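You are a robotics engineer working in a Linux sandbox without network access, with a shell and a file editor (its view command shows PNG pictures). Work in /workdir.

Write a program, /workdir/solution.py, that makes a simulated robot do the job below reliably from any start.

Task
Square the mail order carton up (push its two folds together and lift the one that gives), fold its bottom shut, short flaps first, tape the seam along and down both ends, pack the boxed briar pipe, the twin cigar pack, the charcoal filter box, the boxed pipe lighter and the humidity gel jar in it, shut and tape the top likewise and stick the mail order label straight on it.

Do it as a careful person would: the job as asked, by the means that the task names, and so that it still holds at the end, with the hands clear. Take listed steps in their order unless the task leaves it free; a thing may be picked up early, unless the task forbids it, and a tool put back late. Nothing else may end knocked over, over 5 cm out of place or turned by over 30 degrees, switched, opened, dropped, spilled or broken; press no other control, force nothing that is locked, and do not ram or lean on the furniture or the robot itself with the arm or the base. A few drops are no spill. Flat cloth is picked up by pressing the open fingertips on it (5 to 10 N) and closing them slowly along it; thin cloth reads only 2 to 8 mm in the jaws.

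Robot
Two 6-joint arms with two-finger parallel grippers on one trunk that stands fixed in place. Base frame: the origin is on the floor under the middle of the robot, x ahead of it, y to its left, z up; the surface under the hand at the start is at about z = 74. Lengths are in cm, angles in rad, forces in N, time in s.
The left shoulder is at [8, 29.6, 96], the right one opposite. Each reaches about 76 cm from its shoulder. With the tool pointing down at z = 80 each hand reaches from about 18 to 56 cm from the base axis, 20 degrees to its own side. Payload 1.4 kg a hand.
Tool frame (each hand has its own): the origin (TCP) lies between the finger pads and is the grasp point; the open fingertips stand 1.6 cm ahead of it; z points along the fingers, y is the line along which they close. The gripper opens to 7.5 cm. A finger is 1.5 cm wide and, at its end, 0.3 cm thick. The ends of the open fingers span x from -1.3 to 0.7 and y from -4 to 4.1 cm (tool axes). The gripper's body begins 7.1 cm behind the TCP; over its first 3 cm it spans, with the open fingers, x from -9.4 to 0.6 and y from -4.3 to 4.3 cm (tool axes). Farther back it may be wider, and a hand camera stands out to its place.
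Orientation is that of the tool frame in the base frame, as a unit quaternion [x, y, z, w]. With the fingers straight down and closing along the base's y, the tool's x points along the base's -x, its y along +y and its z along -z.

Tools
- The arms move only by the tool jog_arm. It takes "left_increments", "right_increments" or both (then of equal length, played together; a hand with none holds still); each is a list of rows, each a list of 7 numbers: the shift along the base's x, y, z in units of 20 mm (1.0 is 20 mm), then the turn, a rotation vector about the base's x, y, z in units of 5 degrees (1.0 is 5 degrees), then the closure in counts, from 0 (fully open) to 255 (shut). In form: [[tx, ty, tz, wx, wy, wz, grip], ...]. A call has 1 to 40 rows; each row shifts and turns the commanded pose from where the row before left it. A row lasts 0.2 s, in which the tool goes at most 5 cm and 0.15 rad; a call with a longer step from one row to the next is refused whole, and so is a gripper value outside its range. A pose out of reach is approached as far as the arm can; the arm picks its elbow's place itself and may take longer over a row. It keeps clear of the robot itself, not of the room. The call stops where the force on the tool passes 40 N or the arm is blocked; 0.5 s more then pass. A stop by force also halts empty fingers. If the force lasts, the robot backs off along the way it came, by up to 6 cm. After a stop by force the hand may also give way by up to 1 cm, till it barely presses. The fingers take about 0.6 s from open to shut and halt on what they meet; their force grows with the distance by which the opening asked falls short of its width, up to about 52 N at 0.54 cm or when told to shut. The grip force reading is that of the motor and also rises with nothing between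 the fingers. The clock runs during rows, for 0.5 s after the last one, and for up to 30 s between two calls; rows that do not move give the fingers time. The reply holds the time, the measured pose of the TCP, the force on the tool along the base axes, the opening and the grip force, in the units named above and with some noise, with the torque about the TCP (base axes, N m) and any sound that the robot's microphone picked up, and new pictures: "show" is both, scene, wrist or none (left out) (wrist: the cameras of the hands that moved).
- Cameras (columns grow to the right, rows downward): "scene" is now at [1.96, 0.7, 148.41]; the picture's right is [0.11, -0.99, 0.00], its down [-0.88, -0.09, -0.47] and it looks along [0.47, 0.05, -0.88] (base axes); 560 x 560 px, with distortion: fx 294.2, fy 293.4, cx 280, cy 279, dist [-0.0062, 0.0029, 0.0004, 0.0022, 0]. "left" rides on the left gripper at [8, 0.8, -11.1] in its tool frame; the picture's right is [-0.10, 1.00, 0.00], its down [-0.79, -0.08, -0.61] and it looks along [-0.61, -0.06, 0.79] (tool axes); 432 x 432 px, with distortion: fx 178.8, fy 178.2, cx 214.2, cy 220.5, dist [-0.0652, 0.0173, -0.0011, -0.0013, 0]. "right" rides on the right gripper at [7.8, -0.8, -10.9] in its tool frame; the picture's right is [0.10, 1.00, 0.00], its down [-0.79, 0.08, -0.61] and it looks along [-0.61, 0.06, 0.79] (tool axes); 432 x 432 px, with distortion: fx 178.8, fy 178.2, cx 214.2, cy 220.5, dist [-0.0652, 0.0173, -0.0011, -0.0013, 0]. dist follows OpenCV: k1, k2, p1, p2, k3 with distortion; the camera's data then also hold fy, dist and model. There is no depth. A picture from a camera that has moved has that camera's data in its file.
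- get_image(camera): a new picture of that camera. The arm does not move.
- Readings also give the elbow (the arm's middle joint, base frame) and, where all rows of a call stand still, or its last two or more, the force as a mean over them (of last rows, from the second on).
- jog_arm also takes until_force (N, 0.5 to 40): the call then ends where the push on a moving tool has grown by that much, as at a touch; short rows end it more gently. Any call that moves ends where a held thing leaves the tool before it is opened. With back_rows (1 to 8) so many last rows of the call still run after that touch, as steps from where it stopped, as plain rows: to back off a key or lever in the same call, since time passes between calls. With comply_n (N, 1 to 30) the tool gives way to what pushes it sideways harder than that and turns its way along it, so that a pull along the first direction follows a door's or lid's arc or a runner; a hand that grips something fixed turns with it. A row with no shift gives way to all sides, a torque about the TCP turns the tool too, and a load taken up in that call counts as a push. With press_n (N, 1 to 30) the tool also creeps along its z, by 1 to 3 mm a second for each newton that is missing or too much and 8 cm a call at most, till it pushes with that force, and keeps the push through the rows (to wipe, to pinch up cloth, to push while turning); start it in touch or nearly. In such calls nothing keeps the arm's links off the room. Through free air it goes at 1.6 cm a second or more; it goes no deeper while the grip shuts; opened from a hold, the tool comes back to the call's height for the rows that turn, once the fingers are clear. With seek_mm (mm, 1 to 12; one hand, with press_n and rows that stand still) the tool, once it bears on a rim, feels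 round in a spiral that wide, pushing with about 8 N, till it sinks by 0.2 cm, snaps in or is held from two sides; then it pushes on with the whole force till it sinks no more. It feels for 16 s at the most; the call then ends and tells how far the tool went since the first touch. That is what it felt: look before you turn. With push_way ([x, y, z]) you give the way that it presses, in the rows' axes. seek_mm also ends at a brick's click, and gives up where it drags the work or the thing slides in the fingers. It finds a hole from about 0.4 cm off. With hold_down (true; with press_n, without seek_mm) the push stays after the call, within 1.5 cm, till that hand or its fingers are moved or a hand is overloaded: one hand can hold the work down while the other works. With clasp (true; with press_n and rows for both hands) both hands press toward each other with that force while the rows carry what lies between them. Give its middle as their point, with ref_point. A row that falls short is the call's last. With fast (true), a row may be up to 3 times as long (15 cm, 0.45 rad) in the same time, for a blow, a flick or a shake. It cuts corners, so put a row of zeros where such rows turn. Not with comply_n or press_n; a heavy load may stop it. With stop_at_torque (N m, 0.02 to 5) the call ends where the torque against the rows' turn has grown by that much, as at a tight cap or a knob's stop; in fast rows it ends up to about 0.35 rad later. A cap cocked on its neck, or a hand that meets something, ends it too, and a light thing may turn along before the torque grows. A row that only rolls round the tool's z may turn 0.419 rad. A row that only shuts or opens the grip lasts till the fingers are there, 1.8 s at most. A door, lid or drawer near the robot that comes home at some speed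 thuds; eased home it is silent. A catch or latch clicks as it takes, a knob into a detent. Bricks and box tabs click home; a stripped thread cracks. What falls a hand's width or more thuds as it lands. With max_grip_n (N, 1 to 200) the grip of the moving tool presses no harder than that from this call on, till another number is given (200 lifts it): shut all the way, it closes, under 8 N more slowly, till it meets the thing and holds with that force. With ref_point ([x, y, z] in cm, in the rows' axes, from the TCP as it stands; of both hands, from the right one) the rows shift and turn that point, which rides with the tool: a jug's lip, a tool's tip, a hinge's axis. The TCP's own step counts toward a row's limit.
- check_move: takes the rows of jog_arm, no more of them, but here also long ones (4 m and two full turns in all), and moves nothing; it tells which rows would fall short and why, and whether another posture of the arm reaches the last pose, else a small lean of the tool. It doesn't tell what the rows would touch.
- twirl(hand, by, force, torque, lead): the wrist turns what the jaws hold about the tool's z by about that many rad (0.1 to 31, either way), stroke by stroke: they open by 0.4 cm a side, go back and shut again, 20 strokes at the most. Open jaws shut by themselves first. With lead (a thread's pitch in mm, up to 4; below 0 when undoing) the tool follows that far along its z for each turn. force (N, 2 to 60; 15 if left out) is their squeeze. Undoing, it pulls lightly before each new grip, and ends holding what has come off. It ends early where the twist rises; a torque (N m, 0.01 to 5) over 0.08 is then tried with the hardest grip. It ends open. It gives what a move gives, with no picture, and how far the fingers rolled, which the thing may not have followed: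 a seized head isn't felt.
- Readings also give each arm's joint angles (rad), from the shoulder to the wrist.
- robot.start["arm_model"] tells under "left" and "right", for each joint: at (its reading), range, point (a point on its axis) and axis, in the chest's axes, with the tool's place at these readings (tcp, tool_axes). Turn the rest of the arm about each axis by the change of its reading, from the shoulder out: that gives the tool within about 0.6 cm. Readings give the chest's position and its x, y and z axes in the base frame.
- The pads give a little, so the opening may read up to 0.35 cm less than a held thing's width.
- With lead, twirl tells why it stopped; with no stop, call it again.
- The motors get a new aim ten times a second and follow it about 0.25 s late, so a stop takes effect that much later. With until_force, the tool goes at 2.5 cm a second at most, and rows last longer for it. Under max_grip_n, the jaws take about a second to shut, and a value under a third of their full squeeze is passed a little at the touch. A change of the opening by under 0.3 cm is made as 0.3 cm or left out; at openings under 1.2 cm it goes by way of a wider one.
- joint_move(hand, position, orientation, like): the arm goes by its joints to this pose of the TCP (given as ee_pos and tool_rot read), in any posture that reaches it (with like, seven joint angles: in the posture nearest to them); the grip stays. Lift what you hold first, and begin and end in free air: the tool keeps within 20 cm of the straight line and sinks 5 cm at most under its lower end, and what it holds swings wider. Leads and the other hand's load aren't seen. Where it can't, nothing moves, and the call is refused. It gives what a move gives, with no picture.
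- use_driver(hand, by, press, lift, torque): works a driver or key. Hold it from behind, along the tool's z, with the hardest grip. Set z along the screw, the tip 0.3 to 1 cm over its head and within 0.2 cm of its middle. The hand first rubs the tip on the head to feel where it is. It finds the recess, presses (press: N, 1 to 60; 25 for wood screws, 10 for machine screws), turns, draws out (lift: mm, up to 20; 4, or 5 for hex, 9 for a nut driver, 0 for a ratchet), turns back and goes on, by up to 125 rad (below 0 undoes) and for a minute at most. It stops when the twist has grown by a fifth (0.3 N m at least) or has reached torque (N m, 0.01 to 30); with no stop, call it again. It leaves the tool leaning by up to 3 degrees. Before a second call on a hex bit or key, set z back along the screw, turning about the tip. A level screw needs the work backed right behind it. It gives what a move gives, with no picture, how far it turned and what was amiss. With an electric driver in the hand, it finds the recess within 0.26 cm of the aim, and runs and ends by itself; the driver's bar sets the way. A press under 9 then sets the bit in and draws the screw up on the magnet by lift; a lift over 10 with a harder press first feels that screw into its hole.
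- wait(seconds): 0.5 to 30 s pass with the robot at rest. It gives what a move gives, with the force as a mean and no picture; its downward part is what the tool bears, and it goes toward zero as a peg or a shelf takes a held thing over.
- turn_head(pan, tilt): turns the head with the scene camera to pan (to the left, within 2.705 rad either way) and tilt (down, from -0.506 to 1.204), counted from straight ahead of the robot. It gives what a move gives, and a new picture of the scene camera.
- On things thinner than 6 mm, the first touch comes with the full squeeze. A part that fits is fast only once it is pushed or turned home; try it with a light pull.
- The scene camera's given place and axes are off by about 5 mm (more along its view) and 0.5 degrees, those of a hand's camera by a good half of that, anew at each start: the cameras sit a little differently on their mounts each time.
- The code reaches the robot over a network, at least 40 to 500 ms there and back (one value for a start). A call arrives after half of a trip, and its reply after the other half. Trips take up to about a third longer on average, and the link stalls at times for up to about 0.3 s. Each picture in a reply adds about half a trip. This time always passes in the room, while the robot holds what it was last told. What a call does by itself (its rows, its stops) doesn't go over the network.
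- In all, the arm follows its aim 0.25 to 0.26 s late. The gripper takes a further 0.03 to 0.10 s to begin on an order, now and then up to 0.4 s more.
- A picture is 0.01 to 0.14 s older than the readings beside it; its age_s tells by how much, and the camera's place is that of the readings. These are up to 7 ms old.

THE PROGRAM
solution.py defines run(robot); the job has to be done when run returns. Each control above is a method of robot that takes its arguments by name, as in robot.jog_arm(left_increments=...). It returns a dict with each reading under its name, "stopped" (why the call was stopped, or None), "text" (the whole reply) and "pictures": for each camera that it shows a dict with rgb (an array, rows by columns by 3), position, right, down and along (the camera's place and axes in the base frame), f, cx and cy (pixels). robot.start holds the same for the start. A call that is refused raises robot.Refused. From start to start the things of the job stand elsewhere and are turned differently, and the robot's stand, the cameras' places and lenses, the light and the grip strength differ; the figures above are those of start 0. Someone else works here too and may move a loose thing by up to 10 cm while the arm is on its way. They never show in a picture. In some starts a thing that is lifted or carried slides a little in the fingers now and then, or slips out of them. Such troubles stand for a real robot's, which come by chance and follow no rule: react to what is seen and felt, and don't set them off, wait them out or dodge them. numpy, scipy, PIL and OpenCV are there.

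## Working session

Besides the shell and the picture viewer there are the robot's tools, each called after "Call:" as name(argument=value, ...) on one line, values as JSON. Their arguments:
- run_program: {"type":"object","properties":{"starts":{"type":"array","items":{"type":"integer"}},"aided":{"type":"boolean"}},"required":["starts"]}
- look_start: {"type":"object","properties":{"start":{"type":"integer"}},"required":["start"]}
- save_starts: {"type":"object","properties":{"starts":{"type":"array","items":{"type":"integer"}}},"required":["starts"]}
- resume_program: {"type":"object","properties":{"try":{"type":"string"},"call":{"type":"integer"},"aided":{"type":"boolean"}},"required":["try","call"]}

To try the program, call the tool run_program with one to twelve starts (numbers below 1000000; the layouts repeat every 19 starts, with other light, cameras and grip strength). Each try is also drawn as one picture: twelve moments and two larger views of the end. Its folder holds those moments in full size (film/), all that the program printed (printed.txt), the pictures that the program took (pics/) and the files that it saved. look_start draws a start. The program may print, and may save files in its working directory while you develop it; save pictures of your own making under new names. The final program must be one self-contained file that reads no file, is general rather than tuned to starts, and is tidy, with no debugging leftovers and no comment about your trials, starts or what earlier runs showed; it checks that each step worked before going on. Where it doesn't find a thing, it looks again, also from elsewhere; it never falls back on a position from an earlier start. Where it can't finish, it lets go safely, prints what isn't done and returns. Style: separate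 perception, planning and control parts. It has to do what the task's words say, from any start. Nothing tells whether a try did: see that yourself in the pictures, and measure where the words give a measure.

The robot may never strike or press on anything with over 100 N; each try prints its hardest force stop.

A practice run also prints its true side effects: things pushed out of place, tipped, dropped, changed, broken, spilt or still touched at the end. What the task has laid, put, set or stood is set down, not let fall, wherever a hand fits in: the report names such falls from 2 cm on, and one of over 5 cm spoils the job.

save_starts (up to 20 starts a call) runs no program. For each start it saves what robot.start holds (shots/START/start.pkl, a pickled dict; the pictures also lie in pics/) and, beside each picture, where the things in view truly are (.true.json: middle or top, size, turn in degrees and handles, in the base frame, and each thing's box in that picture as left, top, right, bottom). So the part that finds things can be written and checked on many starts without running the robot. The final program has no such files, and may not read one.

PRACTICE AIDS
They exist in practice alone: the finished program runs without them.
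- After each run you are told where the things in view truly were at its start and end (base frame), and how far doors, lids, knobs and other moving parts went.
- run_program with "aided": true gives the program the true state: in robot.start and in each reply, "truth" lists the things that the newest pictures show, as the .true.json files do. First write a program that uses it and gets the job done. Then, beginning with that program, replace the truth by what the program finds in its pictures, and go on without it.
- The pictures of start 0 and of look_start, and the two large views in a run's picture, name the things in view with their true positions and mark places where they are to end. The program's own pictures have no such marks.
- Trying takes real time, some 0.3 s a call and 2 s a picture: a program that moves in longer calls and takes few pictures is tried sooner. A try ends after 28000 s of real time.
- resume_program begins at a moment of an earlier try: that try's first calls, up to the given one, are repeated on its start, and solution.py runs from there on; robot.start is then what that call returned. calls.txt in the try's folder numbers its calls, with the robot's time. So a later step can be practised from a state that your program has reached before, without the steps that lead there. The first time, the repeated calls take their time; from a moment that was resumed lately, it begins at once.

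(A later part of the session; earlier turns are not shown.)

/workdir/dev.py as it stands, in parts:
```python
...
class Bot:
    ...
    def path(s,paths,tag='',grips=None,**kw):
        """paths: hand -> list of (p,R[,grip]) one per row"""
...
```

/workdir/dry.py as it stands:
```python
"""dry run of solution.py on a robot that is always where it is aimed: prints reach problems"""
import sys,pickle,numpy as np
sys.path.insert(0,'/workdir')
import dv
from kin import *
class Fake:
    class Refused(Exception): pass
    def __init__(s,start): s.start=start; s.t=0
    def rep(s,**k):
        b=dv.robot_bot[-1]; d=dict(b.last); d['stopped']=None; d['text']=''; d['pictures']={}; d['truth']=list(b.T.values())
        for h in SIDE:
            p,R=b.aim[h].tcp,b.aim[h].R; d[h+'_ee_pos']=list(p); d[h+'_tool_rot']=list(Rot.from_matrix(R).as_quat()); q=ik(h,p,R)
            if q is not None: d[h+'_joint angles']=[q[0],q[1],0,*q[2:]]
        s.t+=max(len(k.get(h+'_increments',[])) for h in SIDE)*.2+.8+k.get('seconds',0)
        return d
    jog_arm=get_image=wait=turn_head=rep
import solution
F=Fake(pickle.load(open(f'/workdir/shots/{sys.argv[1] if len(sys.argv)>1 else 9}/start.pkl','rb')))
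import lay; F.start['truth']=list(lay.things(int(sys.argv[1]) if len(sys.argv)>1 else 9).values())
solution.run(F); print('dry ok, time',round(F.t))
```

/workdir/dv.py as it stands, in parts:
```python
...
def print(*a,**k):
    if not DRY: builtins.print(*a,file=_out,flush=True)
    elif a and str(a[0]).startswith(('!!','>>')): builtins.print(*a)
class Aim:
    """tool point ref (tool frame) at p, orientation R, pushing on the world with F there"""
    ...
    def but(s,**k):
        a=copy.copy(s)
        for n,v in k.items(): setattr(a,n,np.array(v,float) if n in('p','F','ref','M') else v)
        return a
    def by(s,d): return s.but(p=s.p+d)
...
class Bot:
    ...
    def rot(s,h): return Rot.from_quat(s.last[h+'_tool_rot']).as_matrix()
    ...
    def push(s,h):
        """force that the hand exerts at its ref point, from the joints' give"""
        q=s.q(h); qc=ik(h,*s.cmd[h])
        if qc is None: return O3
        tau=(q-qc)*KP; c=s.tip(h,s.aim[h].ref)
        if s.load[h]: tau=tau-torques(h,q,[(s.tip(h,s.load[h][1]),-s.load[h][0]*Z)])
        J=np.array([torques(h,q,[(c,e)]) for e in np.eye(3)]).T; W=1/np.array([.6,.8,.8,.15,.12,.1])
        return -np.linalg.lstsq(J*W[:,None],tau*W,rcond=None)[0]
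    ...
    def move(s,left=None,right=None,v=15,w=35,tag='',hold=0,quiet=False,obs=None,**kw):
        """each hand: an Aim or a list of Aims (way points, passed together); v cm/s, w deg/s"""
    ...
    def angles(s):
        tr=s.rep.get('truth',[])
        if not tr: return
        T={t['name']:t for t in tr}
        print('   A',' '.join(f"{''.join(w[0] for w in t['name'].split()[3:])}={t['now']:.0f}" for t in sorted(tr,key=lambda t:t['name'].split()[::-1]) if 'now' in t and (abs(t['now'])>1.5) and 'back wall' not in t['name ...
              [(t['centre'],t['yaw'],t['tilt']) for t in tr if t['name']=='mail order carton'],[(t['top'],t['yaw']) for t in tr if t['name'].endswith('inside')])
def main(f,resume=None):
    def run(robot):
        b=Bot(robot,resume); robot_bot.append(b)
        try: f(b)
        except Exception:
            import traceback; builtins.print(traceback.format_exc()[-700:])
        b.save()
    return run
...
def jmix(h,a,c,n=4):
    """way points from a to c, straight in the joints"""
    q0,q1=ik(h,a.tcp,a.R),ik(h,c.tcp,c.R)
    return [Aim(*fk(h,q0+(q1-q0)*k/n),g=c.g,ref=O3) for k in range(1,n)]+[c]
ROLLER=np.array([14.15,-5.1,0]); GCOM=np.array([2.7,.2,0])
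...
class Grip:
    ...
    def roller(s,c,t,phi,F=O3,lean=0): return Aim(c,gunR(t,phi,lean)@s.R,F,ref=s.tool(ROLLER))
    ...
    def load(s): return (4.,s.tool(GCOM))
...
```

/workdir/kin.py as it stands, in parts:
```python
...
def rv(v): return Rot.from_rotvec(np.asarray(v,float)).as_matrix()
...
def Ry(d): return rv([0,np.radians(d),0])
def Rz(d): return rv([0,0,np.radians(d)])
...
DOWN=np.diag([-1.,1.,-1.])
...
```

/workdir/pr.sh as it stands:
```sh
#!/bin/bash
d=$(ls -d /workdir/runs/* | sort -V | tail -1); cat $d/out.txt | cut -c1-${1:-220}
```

Call:
resume_program(try="runs/035_start9", call=119, aided=true)

```text
start 9: the program ran to its end; ended at 507 s after 15 calls; force stops 0; side effects: wc carton back bottom is still touched; wc carton front bottom is still touched; wc gun is still touched; picture: runs/036_start9/film.png
truly, at the start (base frame, cm): mail order carton middle [37.0, 3.4, 74.2], turned -98.0 degrees; boxed briar pipe middle [58.5, 10.2, 75.9], turned -84.0 degrees; mail order carton inside top [32.6, 4.0, 82.8], turned -98.0 degrees; twin cigar pack middle [38.0, 39.1, 75.3], turned -84.0 degrees; charcoal filter box middle [46.7, 32.5, 75.7], turned 101.0 degrees; boxed pipe lighter middle [58.4, 27.5, 75.4], turned 21.0 degrees; humidity gel jar middle [27.9, 29.9, 75.9], turned -30.0 degrees; mail order label middle [48.9, -35.1, 81.5], turned -98.0 degrees; red tape gun middle [32.0, -47.0, 76.9], turned 2.0 degrees; label feeder middle [51.5, -35.4, 77.7], turned -98.0 degrees; mail order carton right wall middle [34.2, -17.4, 74.5], turned to 2.0 degrees (shut 90.0, open 0.0); mail order carton right bottom flap middle [25.2, -16.2, 74.5], turned to -0.0 degrees (shut 90.0, open 0.0); mail order carton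 back wall middle [34.7, -13.4, 75.2], turned to 178.0 degrees (shut 90.0, open 0.0); mail order carton back bottom flap middle [25.4, -12.1, 75.2], turned to 0.0 degrees (shut 90.0, open 0.0); mail order carton back top flap middle [44.0, -14.7, 75.2], turned to 0.0 degrees (shut 90.0, open 0.0)
truly, at the end (base frame, cm): mail order carton middle [30.5, -9.3, 87.6], turned -86.0 degrees; boxed briar pipe middle [58.5, 10.2, 75.9], turned -84.0 degrees; mail order carton inside top [39.2, -8.6, 92.1], turned -86.0 degrees; twin cigar pack middle [37.5, 38.9, 75.3], turned -86.0 degrees; charcoal filter box middle [46.7, 32.5, 75.7], turned 101.0 degrees; boxed pipe lighter middle [58.4, 27.5, 75.4], turned 21.0 degrees; humidity gel jar middle [27.9, 29.9, 75.9], turned -30.0 degrees; mail order label middle [48.9, -35.1, 81.5], turned -98.0 degrees; mail order carton left bottom flap middle [38.4, -0.6, 92.3], turned to 90.0 degrees (shut 90.0, open 0.0); red tape gun middle [41.6, -36.3, 102.6], turned 111.0 degrees; mail order carton left wall middle [38.3, 3.7, 87.6], turned to 87.7 degrees (shut 90.0, open 0.0); mail order carton front bottom flap middle [34.8, -8.9, 92.7], turned to 90.3 degrees (shut 90.0, open 0.0); mail order carton back bottom flap middle [43.6, -8.9, 92.7], turned to 90.3 degrees (shut 90.0, open 0.0); mail order carton back wall middle [47.9, -8.6, 87.6], turned to 92.3 degrees (shut 90.0, open 0.0); mail order carton right bottom flap middle [40.0, -17.3, 92.3], turned to 90.7 degrees (shut 90.0, open 0.0); mail order carton front top flap middle [30.8, -9.3, 78.3], turned to 3.4 degrees (shut 90.0, open 0.0)
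truly, parts that move: mail order carton right wall turns from 90 (shut) to 0 (open) degrees: 2 at the start, 2 to 87.9 on the way, 87.7 at the end; mail order carton right bottom flap turns from 90 (shut) to 0 (open) degrees: -0 at the start, -0 to 93.2 on the way, 90.7 at the end; mail order carton back wall turns from 90 (shut) to 0 (open) degrees: 178 at the start, 92.1 to 178 on the way, 92.3 at the end; mail order carton back bottom flap turns from 90 (shut) to 0 (open) degrees: 0 at the start, 0 to 90.3 on the way, 90.3 at the end; mail order carton back top flap turns from 90 (shut) to 0 (open) degrees: 0 at the start, 0 to 0 on the way, 0 at the end; mail order carton front bottom flap turns from 90 (shut) to 0 (open) degrees: -1.5 at the start, -1.5 to 90.3 on the way, 90.3 at the end; mail order carton left bottom flap turns from 90 (shut) to 0 (open) degrees: 88.3 at the start, 88.3 to 90 on the way, 90 at the end; mail order carton right top flap turns from 90 (shut) to 0 (open) degrees: 0.8 at the start, 0.8 to 0.8 on the way, 0.8 at the end
```

```bash
cd /workdir; ./pr.sh 170; python3 mont.py last all 5 0.85 150,120,560,470 -12:
```

```text
#120 open     t=466 r [ 43.4 -18.6  96.1] err [ 0.5 -0.1 -0. ] r [-1. -4.  0.] push [-2. -1. -1.] w 2.2 
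#121 out      t=468 r [ 43.9 -23.3  99.6] err [-0.1  0.  -0.5] r [-2.  0.  0.] push [ 1. -0.  2.] w 2.2 
   A bbf=72 fbf=76 lbf=89 rbf=91 lw=88 rw=88 [([31.2, -9.2, 87.7], -86.0, 90)] [([39.9, -8.5, 92.2], -86.0)]
#121          t=468 l [37.2 -2.4 95.2] err [ 1.6 -0.4  0.5] r [ 0. -5.  0.] push [ 0.  0. -9.] w 5.17 
#122 press    t=471 l [38.7 -2.  93. ] err [ 0.3 -0.3 -0.2] r [ 1. -1. -0.] push [ -1.   1. -20.] w 5.13 
   A bbf=90 fbf=90 lbf=90 rbf=91 ftf=3 lw=88 rw=88 [([30.6, -9.3, 87.6], -86.0, 90)] [([39.3, -8.6, 92.1], -86.0)]
!! margin over right 2 19 -0.0 [ 40.6 -29.4 100.1] [-0.46, 0.64, 1.54, 1.54, 0.33, 0.05]
#123 over     t=476 r [ 26.3 -48.7  86.5] err [0.2 0.2 0.2] r [1. 0. 0.] push [ 1. -1. -2.] w 7.5 
   gun [32.0, -47.0, 76.9] 2.0 0 [[22.7, -49.1, 76.9]] []
#124 down     t=478 r [ 26.4 -49.   76.8] err [ 0.4 -0.1  0.5] r [-0. -0.  0.] push [ 2. -1. -6.] w 7.5 
#125 shut     t=481 r [ 26.4 -49.2  76.8] err [ 0.4 -0.3  0.5] r [-1. -1.  0.] push [ 2. -0. -5.] w 2.18 
#126 turn     t=483 r [ 26.9 -53.3  76.9] err [0.4 0.  0.6] r [-0. -1. -0.] push [ 0. -0. -4.] w 2.18 
#129 up       t=487 r [ 26.7 -52.7  85. ] err [ 0.2  0.6 -0.3] r [1. 0. 0.] push [-1. -1.  3.] w 7.48 
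   gun [31.2, -48.1, 76.9] 28.0 0 [[23.7, -54.0, 76.9]] []
#130 flip     t=494 r [ 27.  -52.6  85.5] err [ 0.3 -0.1  0.2] r [-0. -1.  1.] push [-0. -0. -1.] w 7.48 
#131 down     t=496 r [ 26.9 -52.8  76.6] err [ 0.2 -0.3  0.3] r [-0. -1.  0.] push [ 1.  0. -3.] w 7.48 
#132 shut     t=499 r [ 26.9 -53.   76.6] err [ 0.2 -0.6  0.3] r [-1. -1.  0.] push [ 1.  0. -2.] w 2.18 
#133 lift     t=501 r [ 26.8 -52.   87.8] err [ 0.1  0.4 -0.5] r [ 1. -0.  0.] push [-2. -1.  3.] w 2.18 
   gun [30.6, -47.2, 88.1] 28.0 2 [[23.2, -53.1, 88.0]] []
#134 ready    t=507 r [ 41.1 -27.6  90.7] err [ 0.2 -0.1  0. ] r [ 0.  1. -1.] push [-1. -0.  1.] w 2.18 
   gun [41.6, -36.3, 102.6] 111.0 85 [[42.6, -37.2, 112.0]] []
   A bbf=90 fbf=90 lbf=90 rbf=91 ftf=3 lw=88 [([30.5, -9.3, 87.6], -86.0, 90)] [([39.2, -8.6, 92.1], -86.0)]
(1101, 1835, 3)
```

View /workdir/v/a.png

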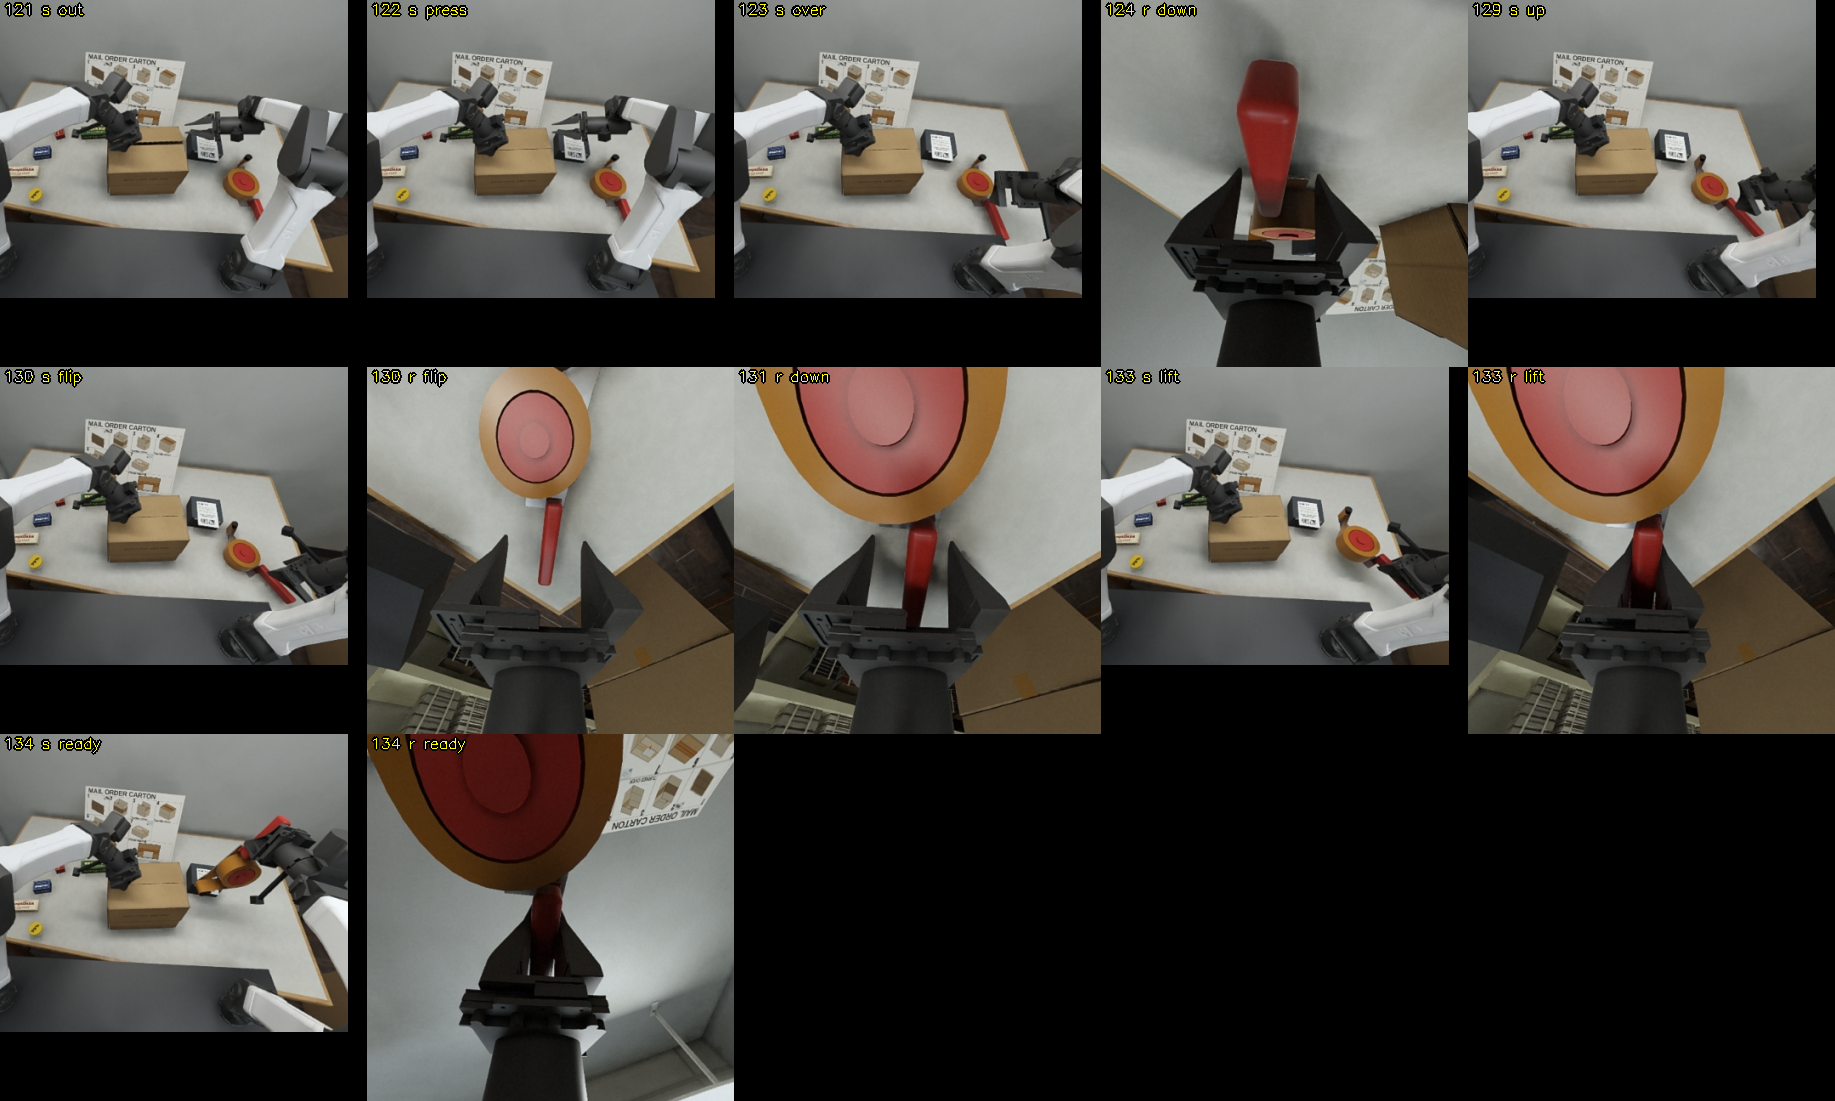

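```bash
cd /workdir
cat >> dv.py <<'EOF'
def gunpose(b):
    """true roller place and frame, from middle, handle and tilt"""
    from scipy.optimize import least_squares
    t=b.T['red tape gun']; c=np.array(t['centre']); d=np.array(t['handles'][0])-c; G0=b.rot('right')@b.mem['grip'].R.T
    def res(x):
        G=rv(x)@G0; return np.r_[G@[-9.4,-1.8,0]-d,(np.degrees(np.arccos(G[2,2]))-t['tilt'])*.15,x*1.0]
    x=least_squares(res,O3).x; G=rv(x)@G0; return c+G@ROLLER,G,np.degrees(x)
def tapes(b): return {k:{n:v for n,v in t.items() if n not in('name','box')} for k,t in b.T.items() if 'tape' in k and 'gun' not in k}
EOF
cat > solution.py <<'EOF'
import sys; sys.path.insert(0,'/workdir')
from dv import *; import hand
def f(b):
    C=np.array([39.2,-8.6,92.9]); yaw=4; u=Rz(yaw)@-Y; v=Rz(yaw)@X; t=90+yaw
    Fl=b.mem['grip']=Grip(1,10,hx=-6); off=np.array([1.25,0,.2])
    def A(s,dz,ph,F=O3): return Fl.roller(C+s*u+dz*Z+off,t,ph,F,lean=-5.6)
    def go(W,tag,v_=4):
        b.move(right=W,v=v_,tag=tag,show='scene'); c,G,x=gunpose(b); d=c-C
        print('   roller u,v,z',np.array([d@u,d@v,d[2]]),'rot',x,tapes(b),[l for l in b.rep['text'].split('\n') if 'sound' in l or 'hear' in l]); b.angles()
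    go(A(16,-5,110),'near',8)
    go([A(13.9,-5,110),A(13.9,-5,110,-6*u)],'wall')
    go(A(13.9,-2.5,110,-6*u),'up')
    go(A(13.9,0,105,-6*u),'up')
    go([A(13.5,.9,100,-4*u-4*Z),A(12.5,1.2,95,-7*Z)],'edge')
    go(A(8,1.2,90,-7*Z),'top')
    go(A(4,1.2,90,-7*Z),'top')
    go(A(4,5,100),'lift')
run=main(f,(36,134))
EOF
python3 dry.py
```

```text
dry ok, time 17
```

Call:
resume_program(try="runs/036_start9", call=134, aided=true)

```text
start 9: the program ran to its end; ended at 525 s after 8 calls; force stops 0; side effects: wc carton back bottom is still touched; wc carton front bottom is still touched; wc gun is still touched; picture: runs/037_start9/film.png
truly, at the start (base frame, cm): mail order carton middle [37.0, 3.4, 74.2], turned -98.0 degrees; boxed briar pipe middle [58.5, 10.2, 75.9], turned -84.0 degrees; mail order carton inside top [32.6, 4.0, 82.8], turned -98.0 degrees; twin cigar pack middle [38.0, 39.1, 75.3], turned -84.0 degrees; charcoal filter box middle [46.7, 32.5, 75.7], turned 101.0 degrees; boxed pipe lighter middle [58.4, 27.5, 75.4], turned 21.0 degrees; humidity gel jar middle [27.9, 29.9, 75.9], turned -30.0 degrees; mail order label middle [48.9, -35.1, 81.5], turned -98.0 degrees; red tape gun middle [32.0, -47.0, 76.9], turned 2.0 degrees; label feeder middle [51.5, -35.4, 77.7], turned -98.0 degrees; mail order carton right wall middle [34.2, -17.4, 74.5], turned to 2.0 degrees (shut 90.0, open 0.0); mail order carton right bottom flap middle [25.2, -16.2, 74.5], turned to -0.0 degrees (shut 90.0, open 0.0); mail order carton back wall middle [34.7, -13.4, 75.2], turned to 178.0 degrees (shut 90.0, open 0.0); mail order carton back bottom flap middle [25.4, -12.1, 75.2], turned to 0.0 degrees (shut 90.0, open 0.0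); mail order carton back top flap middle [44.0, -14.7, 75.2], turned to 0.0 degrees (shut 90.0, open 0.0)
truly, at the end (base frame, cm): mail order carton middle [30.5, -8.7, 87.6], turned -86.0 degrees; boxed briar pipe middle [58.5, 10.2, 75.9], turned -84.0 degrees; mail order carton inside top [39.1, -8.1, 92.1], turned -86.0 degrees; twin cigar pack middle [37.5, 38.9, 75.3], turned -86.0 degrees; charcoal filter box middle [46.7, 32.5, 75.7], turned 101.0 degrees; boxed pipe lighter middle [58.4, 27.5, 75.4], turned 21.0 degrees; humidity gel jar middle [27.9, 29.9, 75.9], turned -30.0 degrees; mail order label middle [48.9, -35.1, 81.5], turned -98.0 degrees; mail order carton left bottom flap middle [38.4, -0.1, 92.3], turned to 90.0 degrees (shut 90.0, open 0.0); red tape gun middle [39.5, -20.9, 109.8], turned 81.0 degrees; mail order carton left wall middle [38.2, 4.3, 87.6], turned to 87.8 degrees (shut 90.0, open 0.0); mail order carton front bottom flap middle [34.8, -8.4, 92.7], turned to 90.3 degrees (shut 90.0, open 0.0); mail order carton back bottom flap middle [43.5, -8.4, 92.7], turned to 90.3 degrees (shut 90.0, open 0.0); mail order carton back wall middle [47.8, -8.1, 87.6], turned to 92.2 degrees (shut 90.0, open 0.0); mail order carton left top flap middle [38.2, 4.3, 78.6], turned to -1.0 degrees (shut 90.0, open 0.0); mail order carton right bottom flap middle [39.9, -16.7, 92.3], turned to 90.6 degrees (shut 90.0, open 0.0)
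truly, parts that move: mail order carton right wall turns from 90 (shut) to 0 (open) degrees: 2 at the start, 2 to 87.8 on the way, 87.7 at the end; mail order carton right bottom flap turns from 90 (shut) to 0 (open) degrees: -0 at the start, -0 to 93.2 on the way, 90.6 at the end; mail order carton back wall turns from 90 (shut) to 0 (open) degrees: 178 at the start, 92.2 to 178 on the way, 92.2 at the end; mail order carton back bottom flap turns from 90 (shut) to 0 (open) degrees: 0 at the start, 0 to 90.3 on the way, 90.3 at the end; mail order carton back top flap turns from 90 (shut) to 0 (open) degrees: 0 at the start, 0 to 0 on the way, 0 at the end; mail order carton left bottom flap turns from 90 (shut) to 0 (open) degrees: 89.4 at the start, 89.3 to 90 on the way, 90 at the end; mail order carton front bottom flap turns from 90 (shut) to 0 (open) degrees: 75.8 at the start, 73.2 to 90.3 on the way, 90.3 at the end; mail order carton left wall turns from 90 (shut) to 0 (open) degrees: 87.8 at the start, 87.7 to 87.8 on the way, 87.8 at the end
```

```bash
cd /workdir; ./pr.sh 200; python3 mont.py last scene 4 2.2 250,210,440,360 -8:
```

```text
#135 near     t=509 r [ 41.6 -24.8  88.2] err [ 0.  -0.3  0.1] r [-0.  1. -0.] push [ 2.  1. -1.] w 2.18 
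   roller u,v,z [16.2  0.  -5. ] rot [1.5 4.2 1. ] {} []
   A bbf=90 fbf=90 lbf=90 rbf=91 lw=88 [([30.5, -9.3, 87.6], -86.0, 90)] [([39.2, -8.6, 92.1], -86.0)]
#136 wall     t=511 r [ 41.4 -22.3  88.3] err [0.  0.1 0.2] r [0. 0. 0.] push [ 1.  6. -1.] w 2.18 
   roller u,v,z [14.3  0.4 -5. ] rot [ 0.5  4.4 -1. ] {} ['heard: rip']
   A bbf=90 fbf=90 lbf=90 rbf=91 lw=88 [([30.5, -9.3, 87.6], -86.0, 90)] [([39.2, -8.6, 92.1], -86.0)]
#137 up       t=513 r [ 40.8 -22.3  89.7] err [-0.7  0.2 -0.9] r [0. 2. 0.] push [-1.  5.  1.] w 2.18 
   roller u,v,z [14.4 -0.4 -3.6] rot [-0.2  3.9 -0.1] {} ['heard: rip']
   A bbf=90 fbf=90 lbf=90 rbf=91 lw=88 [([30.5, -9.3, 87.6], -86.0, 90)] [([39.2, -8.6, 92.1], -86.0)]
#138 up       t=515 r [ 40.8 -22.2  92.2] err [-0.6  0.3 -0.9] r [0. 2. 1.] push [-2.  5.  2.] w 2.2 
   roller u,v,z [14.2 -0.6 -1.2] rot [-0.2  4.   0.7] {} ['heard: rip']
   A bbf=90 fbf=90 lbf=90 rbf=91 lw=88 [([30.5, -9.3, 87.6], -86.0, 90)] [([39.2, -8.6, 92.1], -86.0)]
#139 edge     t=517 r [ 35.5 -22.6  87.7] err [-5.8 -1.5 -6.6] r [-4. 13.  0.] push [-0. -0.  0.] w 2.18 
   roller u,v,z [13.9 -6.2 -5.2] rot [-0.   4.3  0.2] {} ['heard: rip, snap']
   A bbf=90 fbf=90 lbf=90 rbf=91 lw=88 [([30.5, -9.3, 87.6], -86.0, 90)] [([39.2, -8.6, 92.1], -86.0)]
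#140 top      t=519 r [ 35.  -22.2  87.2] err [-6.  -5.6 -7.1] r [-11.  13.  -1.] push [-0.  2.  1.] w 2.18 
   roller u,v,z [14.1 -6.4 -5.5] rot [-2.2  3.1 -3.5] {} []
   A bbf=90 fbf=90 lbf=90 rbf=91 lw=88 rw=88 [([30.5, -9.3, 87.6], -86.0, 90)] [([39.2, -8.6, 92.1], -86.0)]
#141 top      t=521 r [ 34.7 -22.1  87.1] err [-6.  -9.5 -7.2] r [-17.  13.  -4.] push [-2.  5.  2.] w 2.18 
   roller u,v,z [14.2 -6.9 -5.5] rot [-2.5  3.  -2.9] {} []
   A bbf=90 fbf=90 lbf=90 rbf=91 lw=88 rw=88 [([30.5, -9.3, 87.6], -86.0, 90)] [([39.2, -8.6, 92.1], -86.0)]
#142 lift     t=525 r [ 40.6 -13.7  96.9] err [-0.2 -1.1 -1.2] r [-2.  1. -1.] push [-2.  1.  2.] w 2.18 
   roller u,v,z [ 5.9 -0.2  3.4] rot [-1.4  3.1 -0.1] {} []
   A bbf=90 fbf=90 lbf=90 rbf=91 lw=88 [([30.5, -8.7, 87.6], -86.0, 90)] [([39.1, -8.1, 92.1], -86.0)]
(660, 1672, 3)
```

View /workdir/v/a.png

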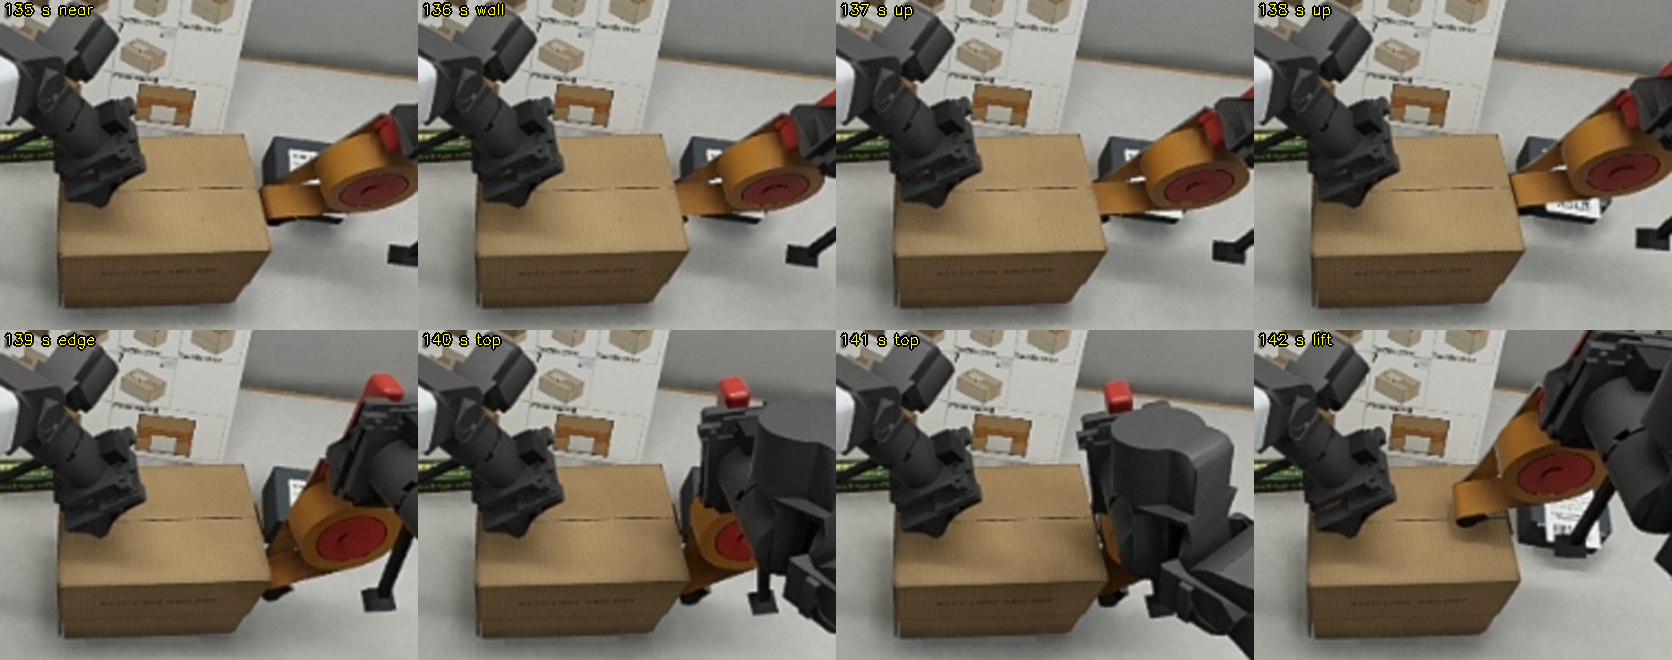

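```bash
cd /workdir
cat > solution.py <<'EOF'
import sys; sys.path.insert(0,'/workdir')
from dv import *; import hand
def f(b):
    C=np.array([39.2,-8.6,92.9]); yaw=4; u=Rz(yaw)@-Y; v=Rz(yaw)@X; t=90+yaw
    Fl=b.mem['grip']=Grip(1,10,hx=-6); off=np.array([1.25,0,.2])
    def A(s,dz,ph,Fu=0,Fz=0): return Fl.roller(C+s*u+dz*Z+off,t,ph,-Fu*u-Fz*Z,lean=-5.)
    def go(W,tag,v_=4,**k):
        b.move(right=W,v=v_,tag=tag,show='scene',quiet=True,**k); c,G,x=gunpose(b); d=c-C; F=b.push('right')
        print(len(b.log)-1,tag,'roller u,v,z',np.array([d@u,d@v,d[2]]),'push',np.array([F@u,F@v,F[2]]),'rot',x,tapes(b),b.rep.get('heard'),b.rep['stopped'])
    go(A(14.2,.3,105,3,-1),'up')
    go(A(14,1.2,103,2,-1),'up')
    go(A(13,1.8,100,2,-.5),'edge')
    go(A(11.5,1.3,100,1.5,1),'edge')
    go(A(10.5,1.2,95,1.5,4),'top')
    go(A(7,1.2,90,1.5,5),'top')
    go(A(4,1.2,90,1.5,5),'top')
    go(A(3,2.5,90,1.5,0),'lift')
    go(A(3,5,90,0,0),'lift')
    go(A(3,9,90,0,0),'lift'); b.angles(); print(b.rep['text'][-400:],list(b.rep))
run=main(f,(37,138))
EOF
python3 dry.py
```

```text
dry ok, time 17
```

Call:
resume_program(try="runs/037_start9", call=138, aided=true)

```text
start 9: the program ran to its end; ended at 533 s after 10 calls; force stops 0; side effects: wc carton back bottom is still touched; wc carton front bottom is still touched; wc gun is still touched; picture: runs/038_start9/film.png
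truly, at the start (base frame, cm): mail order carton middle [37.0, 3.4, 74.2], turned -98.0 degrees; boxed briar pipe middle [58.5, 10.2, 75.9], turned -84.0 degrees; mail order carton inside top [32.6, 4.0, 82.8], turned -98.0 degrees; twin cigar pack middle [38.0, 39.1, 75.3], turned -84.0 degrees; charcoal filter box middle [46.7, 32.5, 75.7], turned 101.0 degrees; boxed pipe lighter middle [58.4, 27.5, 75.4], turned 21.0 degrees; humidity gel jar middle [27.9, 29.9, 75.9], turned -30.0 degrees; mail order label middle [48.9, -35.1, 81.5], turned -98.0 degrees; red tape gun middle [32.0, -47.0, 76.9], turned 2.0 degrees; label feeder middle [51.5, -35.4, 77.7], turned -98.0 degrees; mail order carton right wall middle [34.2, -17.4, 74.5], turned to 2.0 degrees (shut 90.0, open 0.0); mail order carton right bottom flap middle [25.2, -16.2, 74.5], turned to -0.0 degrees (shut 90.0, open 0.0); mail order carton back wall middle [34.7, -13.4, 75.2], turned to 178.0 degrees (shut 90.0, open 0.0); mail order carton back bottom flap middle [25.4, -12.1, 75.2], turned to 0.0 degrees (shut 90.0, open 0.0); mail order carton back top flap middle [44.0, -14.7, 75.2], turned to 0.0 degrees (shut 90.0, open 0.0)
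truly, at the end (base frame, cm): mail order carton middle [30.5, -9.3, 87.6], turned -86.0 degrees; boxed briar pipe middle [58.5, 10.2, 75.9], turned -84.0 degrees; mail order carton inside top [39.2, -8.6, 92.1], turned -86.0 degrees; twin cigar pack middle [37.5, 38.9, 75.3], turned -86.0 degrees; charcoal filter box middle [46.7, 32.5, 75.7], turned 101.0 degrees; boxed pipe lighter middle [58.4, 27.5, 75.4], turned 21.0 degrees; humidity gel jar middle [27.9, 29.9, 75.9], turned -30.0 degrees; mail order label middle [48.9, -35.1, 81.5], turned -98.0 degrees; mail order carton left bottom flap middle [38.4, -0.6, 92.3], turned to 90.0 degrees (shut 90.0, open 0.0); red tape gun middle [39.2, -16.8, 116.0], turned -26.0 degrees; mail order carton left wall middle [38.2, 3.7, 87.6], turned to 87.7 degrees (shut 90.0, open 0.0); mail order carton front bottom flap middle [34.8, -8.9, 92.7], turned to 90.3 degrees (shut 90.0, open 0.0); mail order carton back bottom flap middle [43.6, -8.9, 92.7], turned to 90.3 degrees (shut 90.0, open 0.0); mail order carton back wall middle [47.9, -8.6, 87.6], turned to 92.3 degrees (shut 90.0, open 0.0); mail order carton left top flap middle [38.3, 3.8, 78.6], turned to -1.0 degrees (shut 90.0, open 0.0); mail order carton right bottom flap middle [40.0, -17.3, 92.3], turned to 90.6 degrees (shut 90.0, open 0.0)
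truly, parts that move: mail order carton right wall turns from 90 (shut) to 0 (open) degrees: 2 at the start, 2 to 2 on the way, 2 at the end; mail order carton right bottom flap turns from 90 (shut) to 0 (open) degrees: -0 at the start, -0 to 90.7 on the way, 90.6 at the end; mail order carton back wall turns from 90 (shut) to 0 (open) degrees: 178 at the start, 92.3 to 178 on the way, 92.3 at the end; mail order carton back bottom flap turns from 90 (shut) to 0 (open) degrees: 0 at the start, 0 to 90.3 on the way, 90.3 at the end; mail order carton back top flap turns from 90 (shut) to 0 (open) degrees: 0 at the start, 0 to 0 on the way, 0 at the end; mail order carton left bottom flap turns from 90 (shut) to 0 (open) degrees: 90 at the start, 90 to 90 on the way, 90 at the end; mail order carton left wall turns from 90 (shut) to 0 (open) degrees: 87.7 at the start, 87.7 to 87.7 on the way, 87.7 at the end; mail order carton front bottom flap turns from 90 (shut) to 0 (open) degrees: 90.3 at the start, 90.3 to 90.3 on the way, 90.3 at the end
```

```bash
cd /workdir; ./pr.sh 400; python3 mont.py last scene 5 2.1 260,210,420,350 -10:
```

```text
139 up roller u,v,z [13.6  0.6  0.7] push [-1.6 -1.7  1.7] rot [ 0.9  4.4 -2. ] {} None None
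140 up roller u,v,z [12.2 -0.   1.4] push [ 1.  -2.2  2.2] rot [-0.2  4.2 -0.4] {} None None
141 edge roller u,v,z [10.9 -0.3  1.8] push [ 1.3 -2.8  2.5] rot [0.3 4.1 0.3] {} None None
142 edge roller u,v,z [10.3 -0.5  1.2] push [-0.2  1.  -1.6] rot [-0.1  4.1 -0.2] {} rip None
143 top roller u,v,z [ 9.4 -0.3  1.2] push [-0.   0.2 -3.9] rot [-0.5  3.7 -0.4] {} rip None
144 top roller u,v,z [ 6.3 -0.3  1.2] push [-0.5  0.8 -5.2] rot [-0.3  4.  -2. ] {} rip None
145 top roller u,v,z [ 4.  -0.2  1.1] push [-0.7  0.7 -4.9] rot [-1.5  3.8 -2.6] {} rip None
146 lift roller u,v,z [2.  0.2 2.7] push [ 0.2 -0.3  0.5] rot [-1.9  3.6 -1.9] {} None None
147 lift roller u,v,z [ 3.3 -0.3  4.9] push [ 0.3  0.2 -0.1] rot [-1.6  4.  -0.4] {} None None
148 lift roller u,v,z [3.3 0.1 8.9] push [ 0.4 -0.3  0.2] rot [-1.5  3.4 -3.3] {} None None
   A bbf=90 fbf=90 lbf=90 rbf=91 lw=88 [([30.5, -9.3, 87.6], -86.0, 90)] [([39.2, -8.6, 92.1], -86.0)]
, -1.4, -7.4]
right_moment: [0.21, -0.1, 0.04]
right_grip_width: 2.18
right_grip_force: 53.0
right_joint angles: [0.661, -0.415, 0.0, 1.874, 0.211, 2.155, 0.066]
right_elbow: [-0.79, -35.29, 120.2]
right joints allow a turn about the tool's z of: [1.92, -2.094]
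chest position: [-0.01, 0.01, 95.98]
chest axes: [[1.0, 0.0, 0.0002], [0.0, 1.0, 0.0], [-0.0002, 0.0, 1.0]]
head pan, tilt: [0.047, 0.932] ['stopped', 'text', 'clock', 'left_ee_pos', 'left_tool_rot', 'left_force', 'left_moment', 'left_grip_width', 'left_grip_force', 'left_joint angles', 'left_elbow', 'right_ee_pos', 'right_tool_rot', 'right_force', 'right_moment', 'right_grip_width', 'right_grip_force', 'right_joint angles', 'right_elbow', "right joints allow a turn about the tool's z of", 'chest positi
(588, 1680, 3)
```

View /workdir/v/a.png

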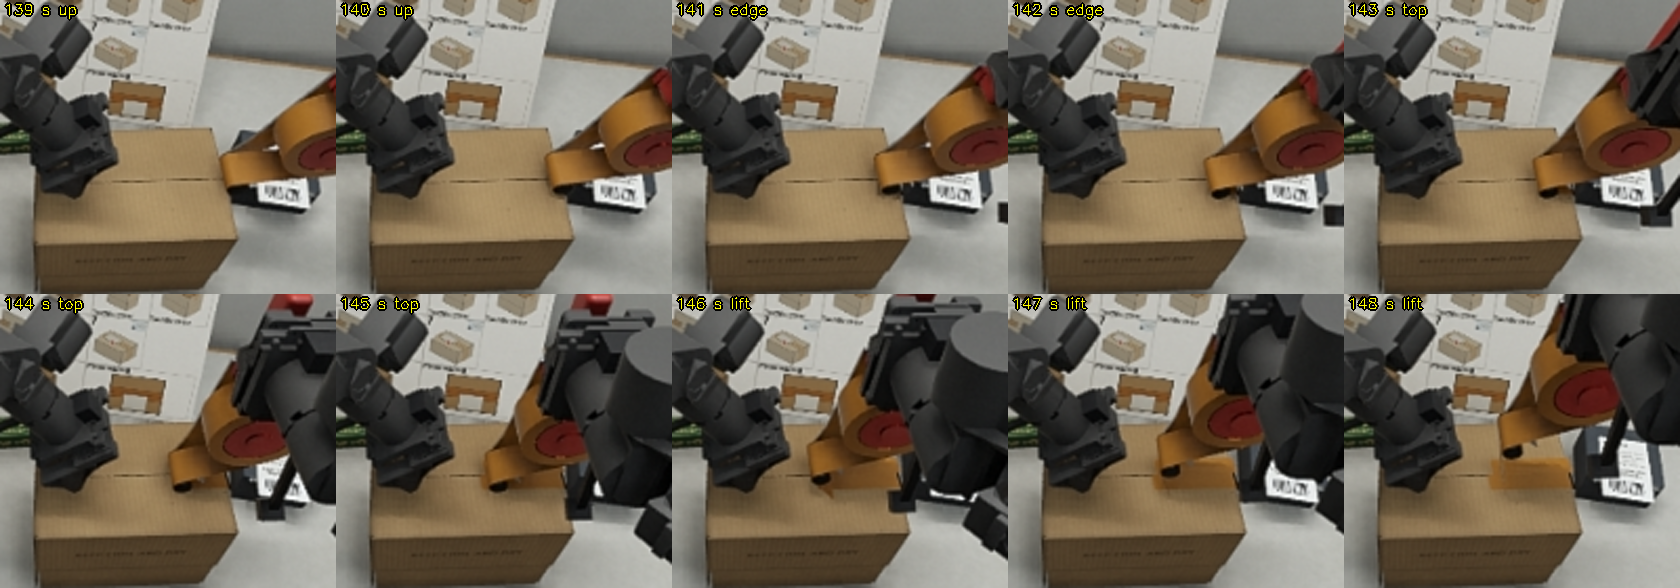

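```bash
cd /workdir; python3 mont.py last scene 3 6 310,235,400,320 -3:; python3 - <<'EOF'
import pickle,glob
L=pickle.load(open(glob.glob('/workdir/runs/038*')[0]+'/log.pkl','rb'))
print([ (t['name']) for t in L[-1]['truth']])
EOF
```

```text
(510, 1620, 3)
['mail order carton', 'boxed briar pipe', 'mail order carton inside', 'twin cigar pack', 'charcoal filter box', 'boxed pipe lighter', 'humidity gel jar', 'mail order label', 'mail order carton left bottom flap', 'red tape gun', 'mail order carton left wall', 'mail order carton front bottom flap', 'mail order carton back bottom flap', 'mail order carton back wall', 'mail order carton left top flap', 'mail order carton right bottom flap']
```

View /workdir/v/a.png

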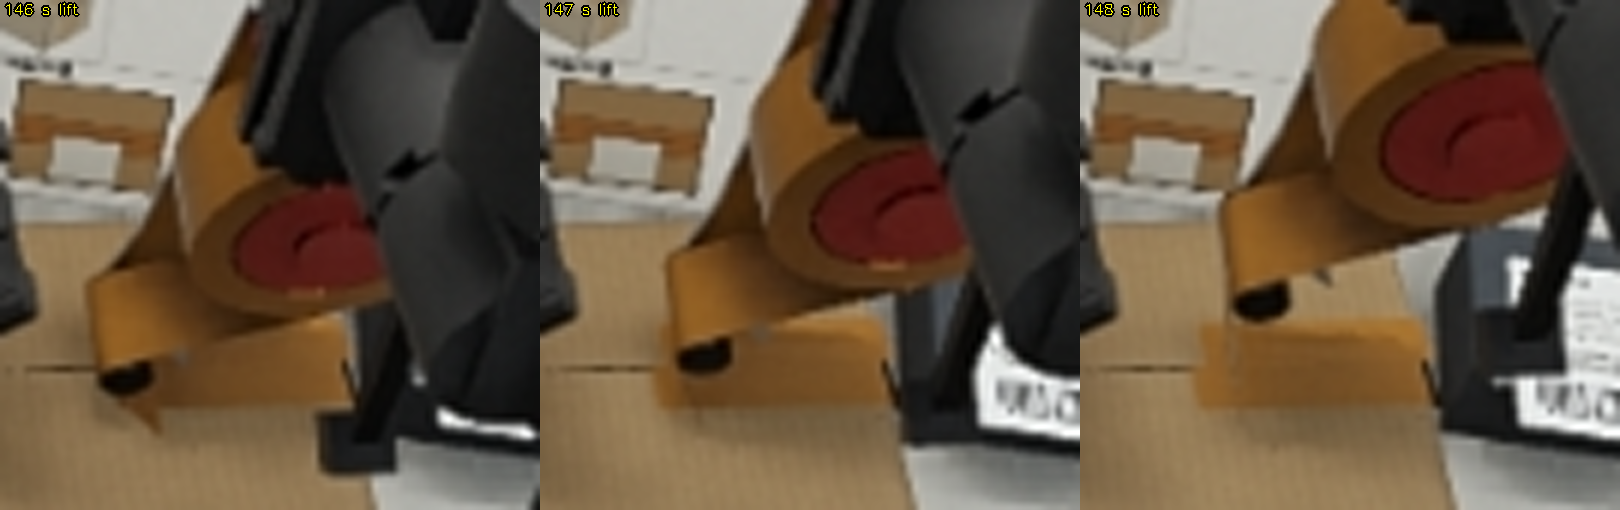

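```bash
cd /workdir
cat > tp.py <<'EOF'
from dv import *; import hand
class Tp:
    def __init__(s,b,C=(39.2,-8.6,92.9),yaw=4):
        s.b=b; s.C=np.array(C); s.u=Rz(yaw)@-Y; s.v=Rz(yaw)@X; s.t=90+yaw; s.G=b.mem['grip']=Grip(1,10,hx=-6); s.off=np.array([1.25,0,.2]); s.lean=-5
    def A(s,x,dz,ph,Fu=0,Fz=0,dv=0): return s.G.roller(s.C+x*s.u+dz*Z+s.off+dv*s.v,s.t,ph,-Fu*s.u-Fz*Z,lean=s.lean)
    def go(s,W,tag,v=4,**k):
        b=s.b; b.move(right=W,v=v,tag=tag,show='scene',quiet=True,**k); c,G,x=gunpose(b); d=c-s.C; F=b.push('right'); i=b.T['inside']; e=np.array(i['top'])-s.C
        print(len(b.log)-1,tag,'roller',np.array([d@s.u,d@s.v,d[2]]),'push',np.array([F@s.u,F@s.v,F[2]]),'rot',x.round(),'box',np.array([e@s.u,e@s.v,e[2]+.8]),i['yaw'],[b.T[k+' bottom flap']['now'] for k in('front','back')],b.rep.get('heard'),b.rep['stopped'])
EOF
cat > solution.py <<'EOF'
import sys; sys.path.insert(0,'/workdir')
from tp import *
def f(b):
    T=Tp(b); A,go=T.A,T.go
    a=b.aim['left']; b.move([a.but(F=O3),a.but(F=O3).by(5*Z-2*T.u)],v=6,tag='off',show='scene'); b.angles()
    h=Aim((38,42,92),Ry(-20)@DOWN,ref=O3); b.move(jmix('left',b.aim['left'],h),tag='away',quiet=True)
    go(A(-2,1.2,70,.5,4),'top')
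    go(A(-11,1.2,45,.5,4),'top')
    go(A(-12.7,1.1,40,0,2),'edge')
    go(A(-14.2,0.3,35,0,0),'edge')
    go(A(-14.5,-2,35,0,0),'down')
    go(A(-14.3,-4.5,35,0,0),'down')
    go(A(-13.5,-4.5,35,0,0),'in')
    go(A(-12.7,-4.5,35,0,0),'in')
    go(A(-12.7,-4.5,48,0,0),'tilt')
    go(A(-12.7,-4.5,62,0,0),'tilt')
run=main(f,(38,145))
EOF
python3 dry.py
```

```text
dry ok, time 29
```

Call:
resume_program(try="runs/038_start9", call=145, aided=true)

```text
start 9: the program ran to its end; ended at 557 s after 12 calls; force stops 0; side effects: wc gun is still touched; picture: runs/039_start9/film.png
truly, at the start (base frame, cm): mail order carton middle [37.0, 3.4, 74.2], turned -98.0 degrees; boxed briar pipe middle [58.5, 10.2, 75.9], turned -84.0 degrees; mail order carton inside top [32.6, 4.0, 82.8], turned -98.0 degrees; twin cigar pack middle [38.0, 39.1, 75.3], turned -84.0 degrees; charcoal filter box middle [46.7, 32.5, 75.7], turned 101.0 degrees; boxed pipe lighter middle [58.4, 27.5, 75.4], turned 21.0 degrees; humidity gel jar middle [27.9, 29.9, 75.9], turned -30.0 degrees; mail order label middle [48.9, -35.1, 81.5], turned -98.0 degrees; red tape gun middle [32.0, -47.0, 76.9], turned 2.0 degrees; label feeder middle [51.5, -35.4, 77.7], turned -98.0 degrees; mail order carton right wall middle [34.2, -17.4, 74.5], turned to 2.0 degrees (shut 90.0, open 0.0); mail order carton right bottom flap middle [25.2, -16.2, 74.5], turned to -0.0 degrees (shut 90.0, open 0.0); mail order carton back wall middle [34.7, -13.4, 75.2], turned to 178.0 degrees (shut 90.0, open 0.0); mail order carton back bottom flap middle [25.4, -12.1, 75.2], turned to 0.0 degrees (shut 90.0, open 0.0); mail order carton back top flap middle [44.0, -14.7, 75.2], turned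 to 0.0 degrees (shut 90.0, open 0.0)
truly, at the end (base frame, cm): mail order carton middle [30.8, -10.6, 87.6], turned -86.0 degrees; boxed briar pipe middle [58.5, 10.2, 75.9], turned -84.0 degrees; mail order carton inside top [39.4, -9.9, 92.1], turned -86.0 degrees; twin cigar pack middle [37.5, 38.9, 75.3], turned -86.0 degrees; boxed pipe lighter middle [58.4, 27.5, 75.4], turned 21.0 degrees; humidity gel jar middle [27.9, 29.9, 75.9], turned -30.0 degrees; mail order label middle [48.9, -35.1, 81.5], turned -98.0 degrees; red tape gun middle [36.9, 6.9, 103.2], turned -83.0 degrees; mail order carton left bottom flap middle [38.7, -1.9, 92.3], turned to 90.0 degrees (shut 90.0, open 0.0); mail order carton left wall middle [38.5, 2.4, 87.6], turned to 87.7 degrees (shut 90.0, open 0.0); mail order carton front bottom flap middle [35.1, -10.3, 92.7], turned to 90.3 degrees (shut 90.0, open 0.0); mail order carton back bottom flap middle [43.9, -10.2, 92.7], turned to 90.2 degrees (shut 90.0, open 0.0); mail order carton left top flap middle [38.5, 2.5, 78.7], turned to -1.0 degrees (shut 90.0, open 0.0); mail order carton back wall middle [48.2, -9.9, 87.6], turned to 92.3 degrees (shut 90.0, open 0.0); mail order carton right bottom flap middle [40.3, -18.6, 92.3], turned to 90.6 degrees (shut 90.0, open 0.0); mail order carton right wall middle [40.5, -22.9, 87.6], turned to 87.7 degrees (shut 90.0, open 0.0)
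truly, parts that move: mail order carton right wall turns from 90 (shut) to 0 (open) degrees: 2 at the start, 2 to 87.7 on the way, 87.7 at the end; mail order carton right bottom flap turns from 90 (shut) to 0 (open) degrees: -0 at the start, -0 to 90.7 on the way, 90.6 at the end; mail order carton back wall turns from 90 (shut) to 0 (open) degrees: 178 at the start, 92.3 to 178 on the way, 92.3 at the end; mail order carton back bottom flap turns from 90 (shut) to 0 (open) degrees: 0 at the start, 0 to 90.3 on the way, 90.2 at the end; mail order carton back top flap turns from 90 (shut) to 0 (open) degrees: 0 at the start, 0 to 0 on the way, 0 at the end; mail order carton left bottom flap turns from 90 (shut) to 0 (open) degrees: 90 at the start, 90 to 90 on the way, 90 at the end; mail order carton left wall turns from 90 (shut) to 0 (open) degrees: 87.7 at the start, 87.7 to 87.7 on the way, 87.7 at the end; mail order carton front bottom flap turns from 90 (shut) to 0 (open) degrees: 90.3 at the start, 90.3 to 90.3 on the way, 90.3 at the end
```

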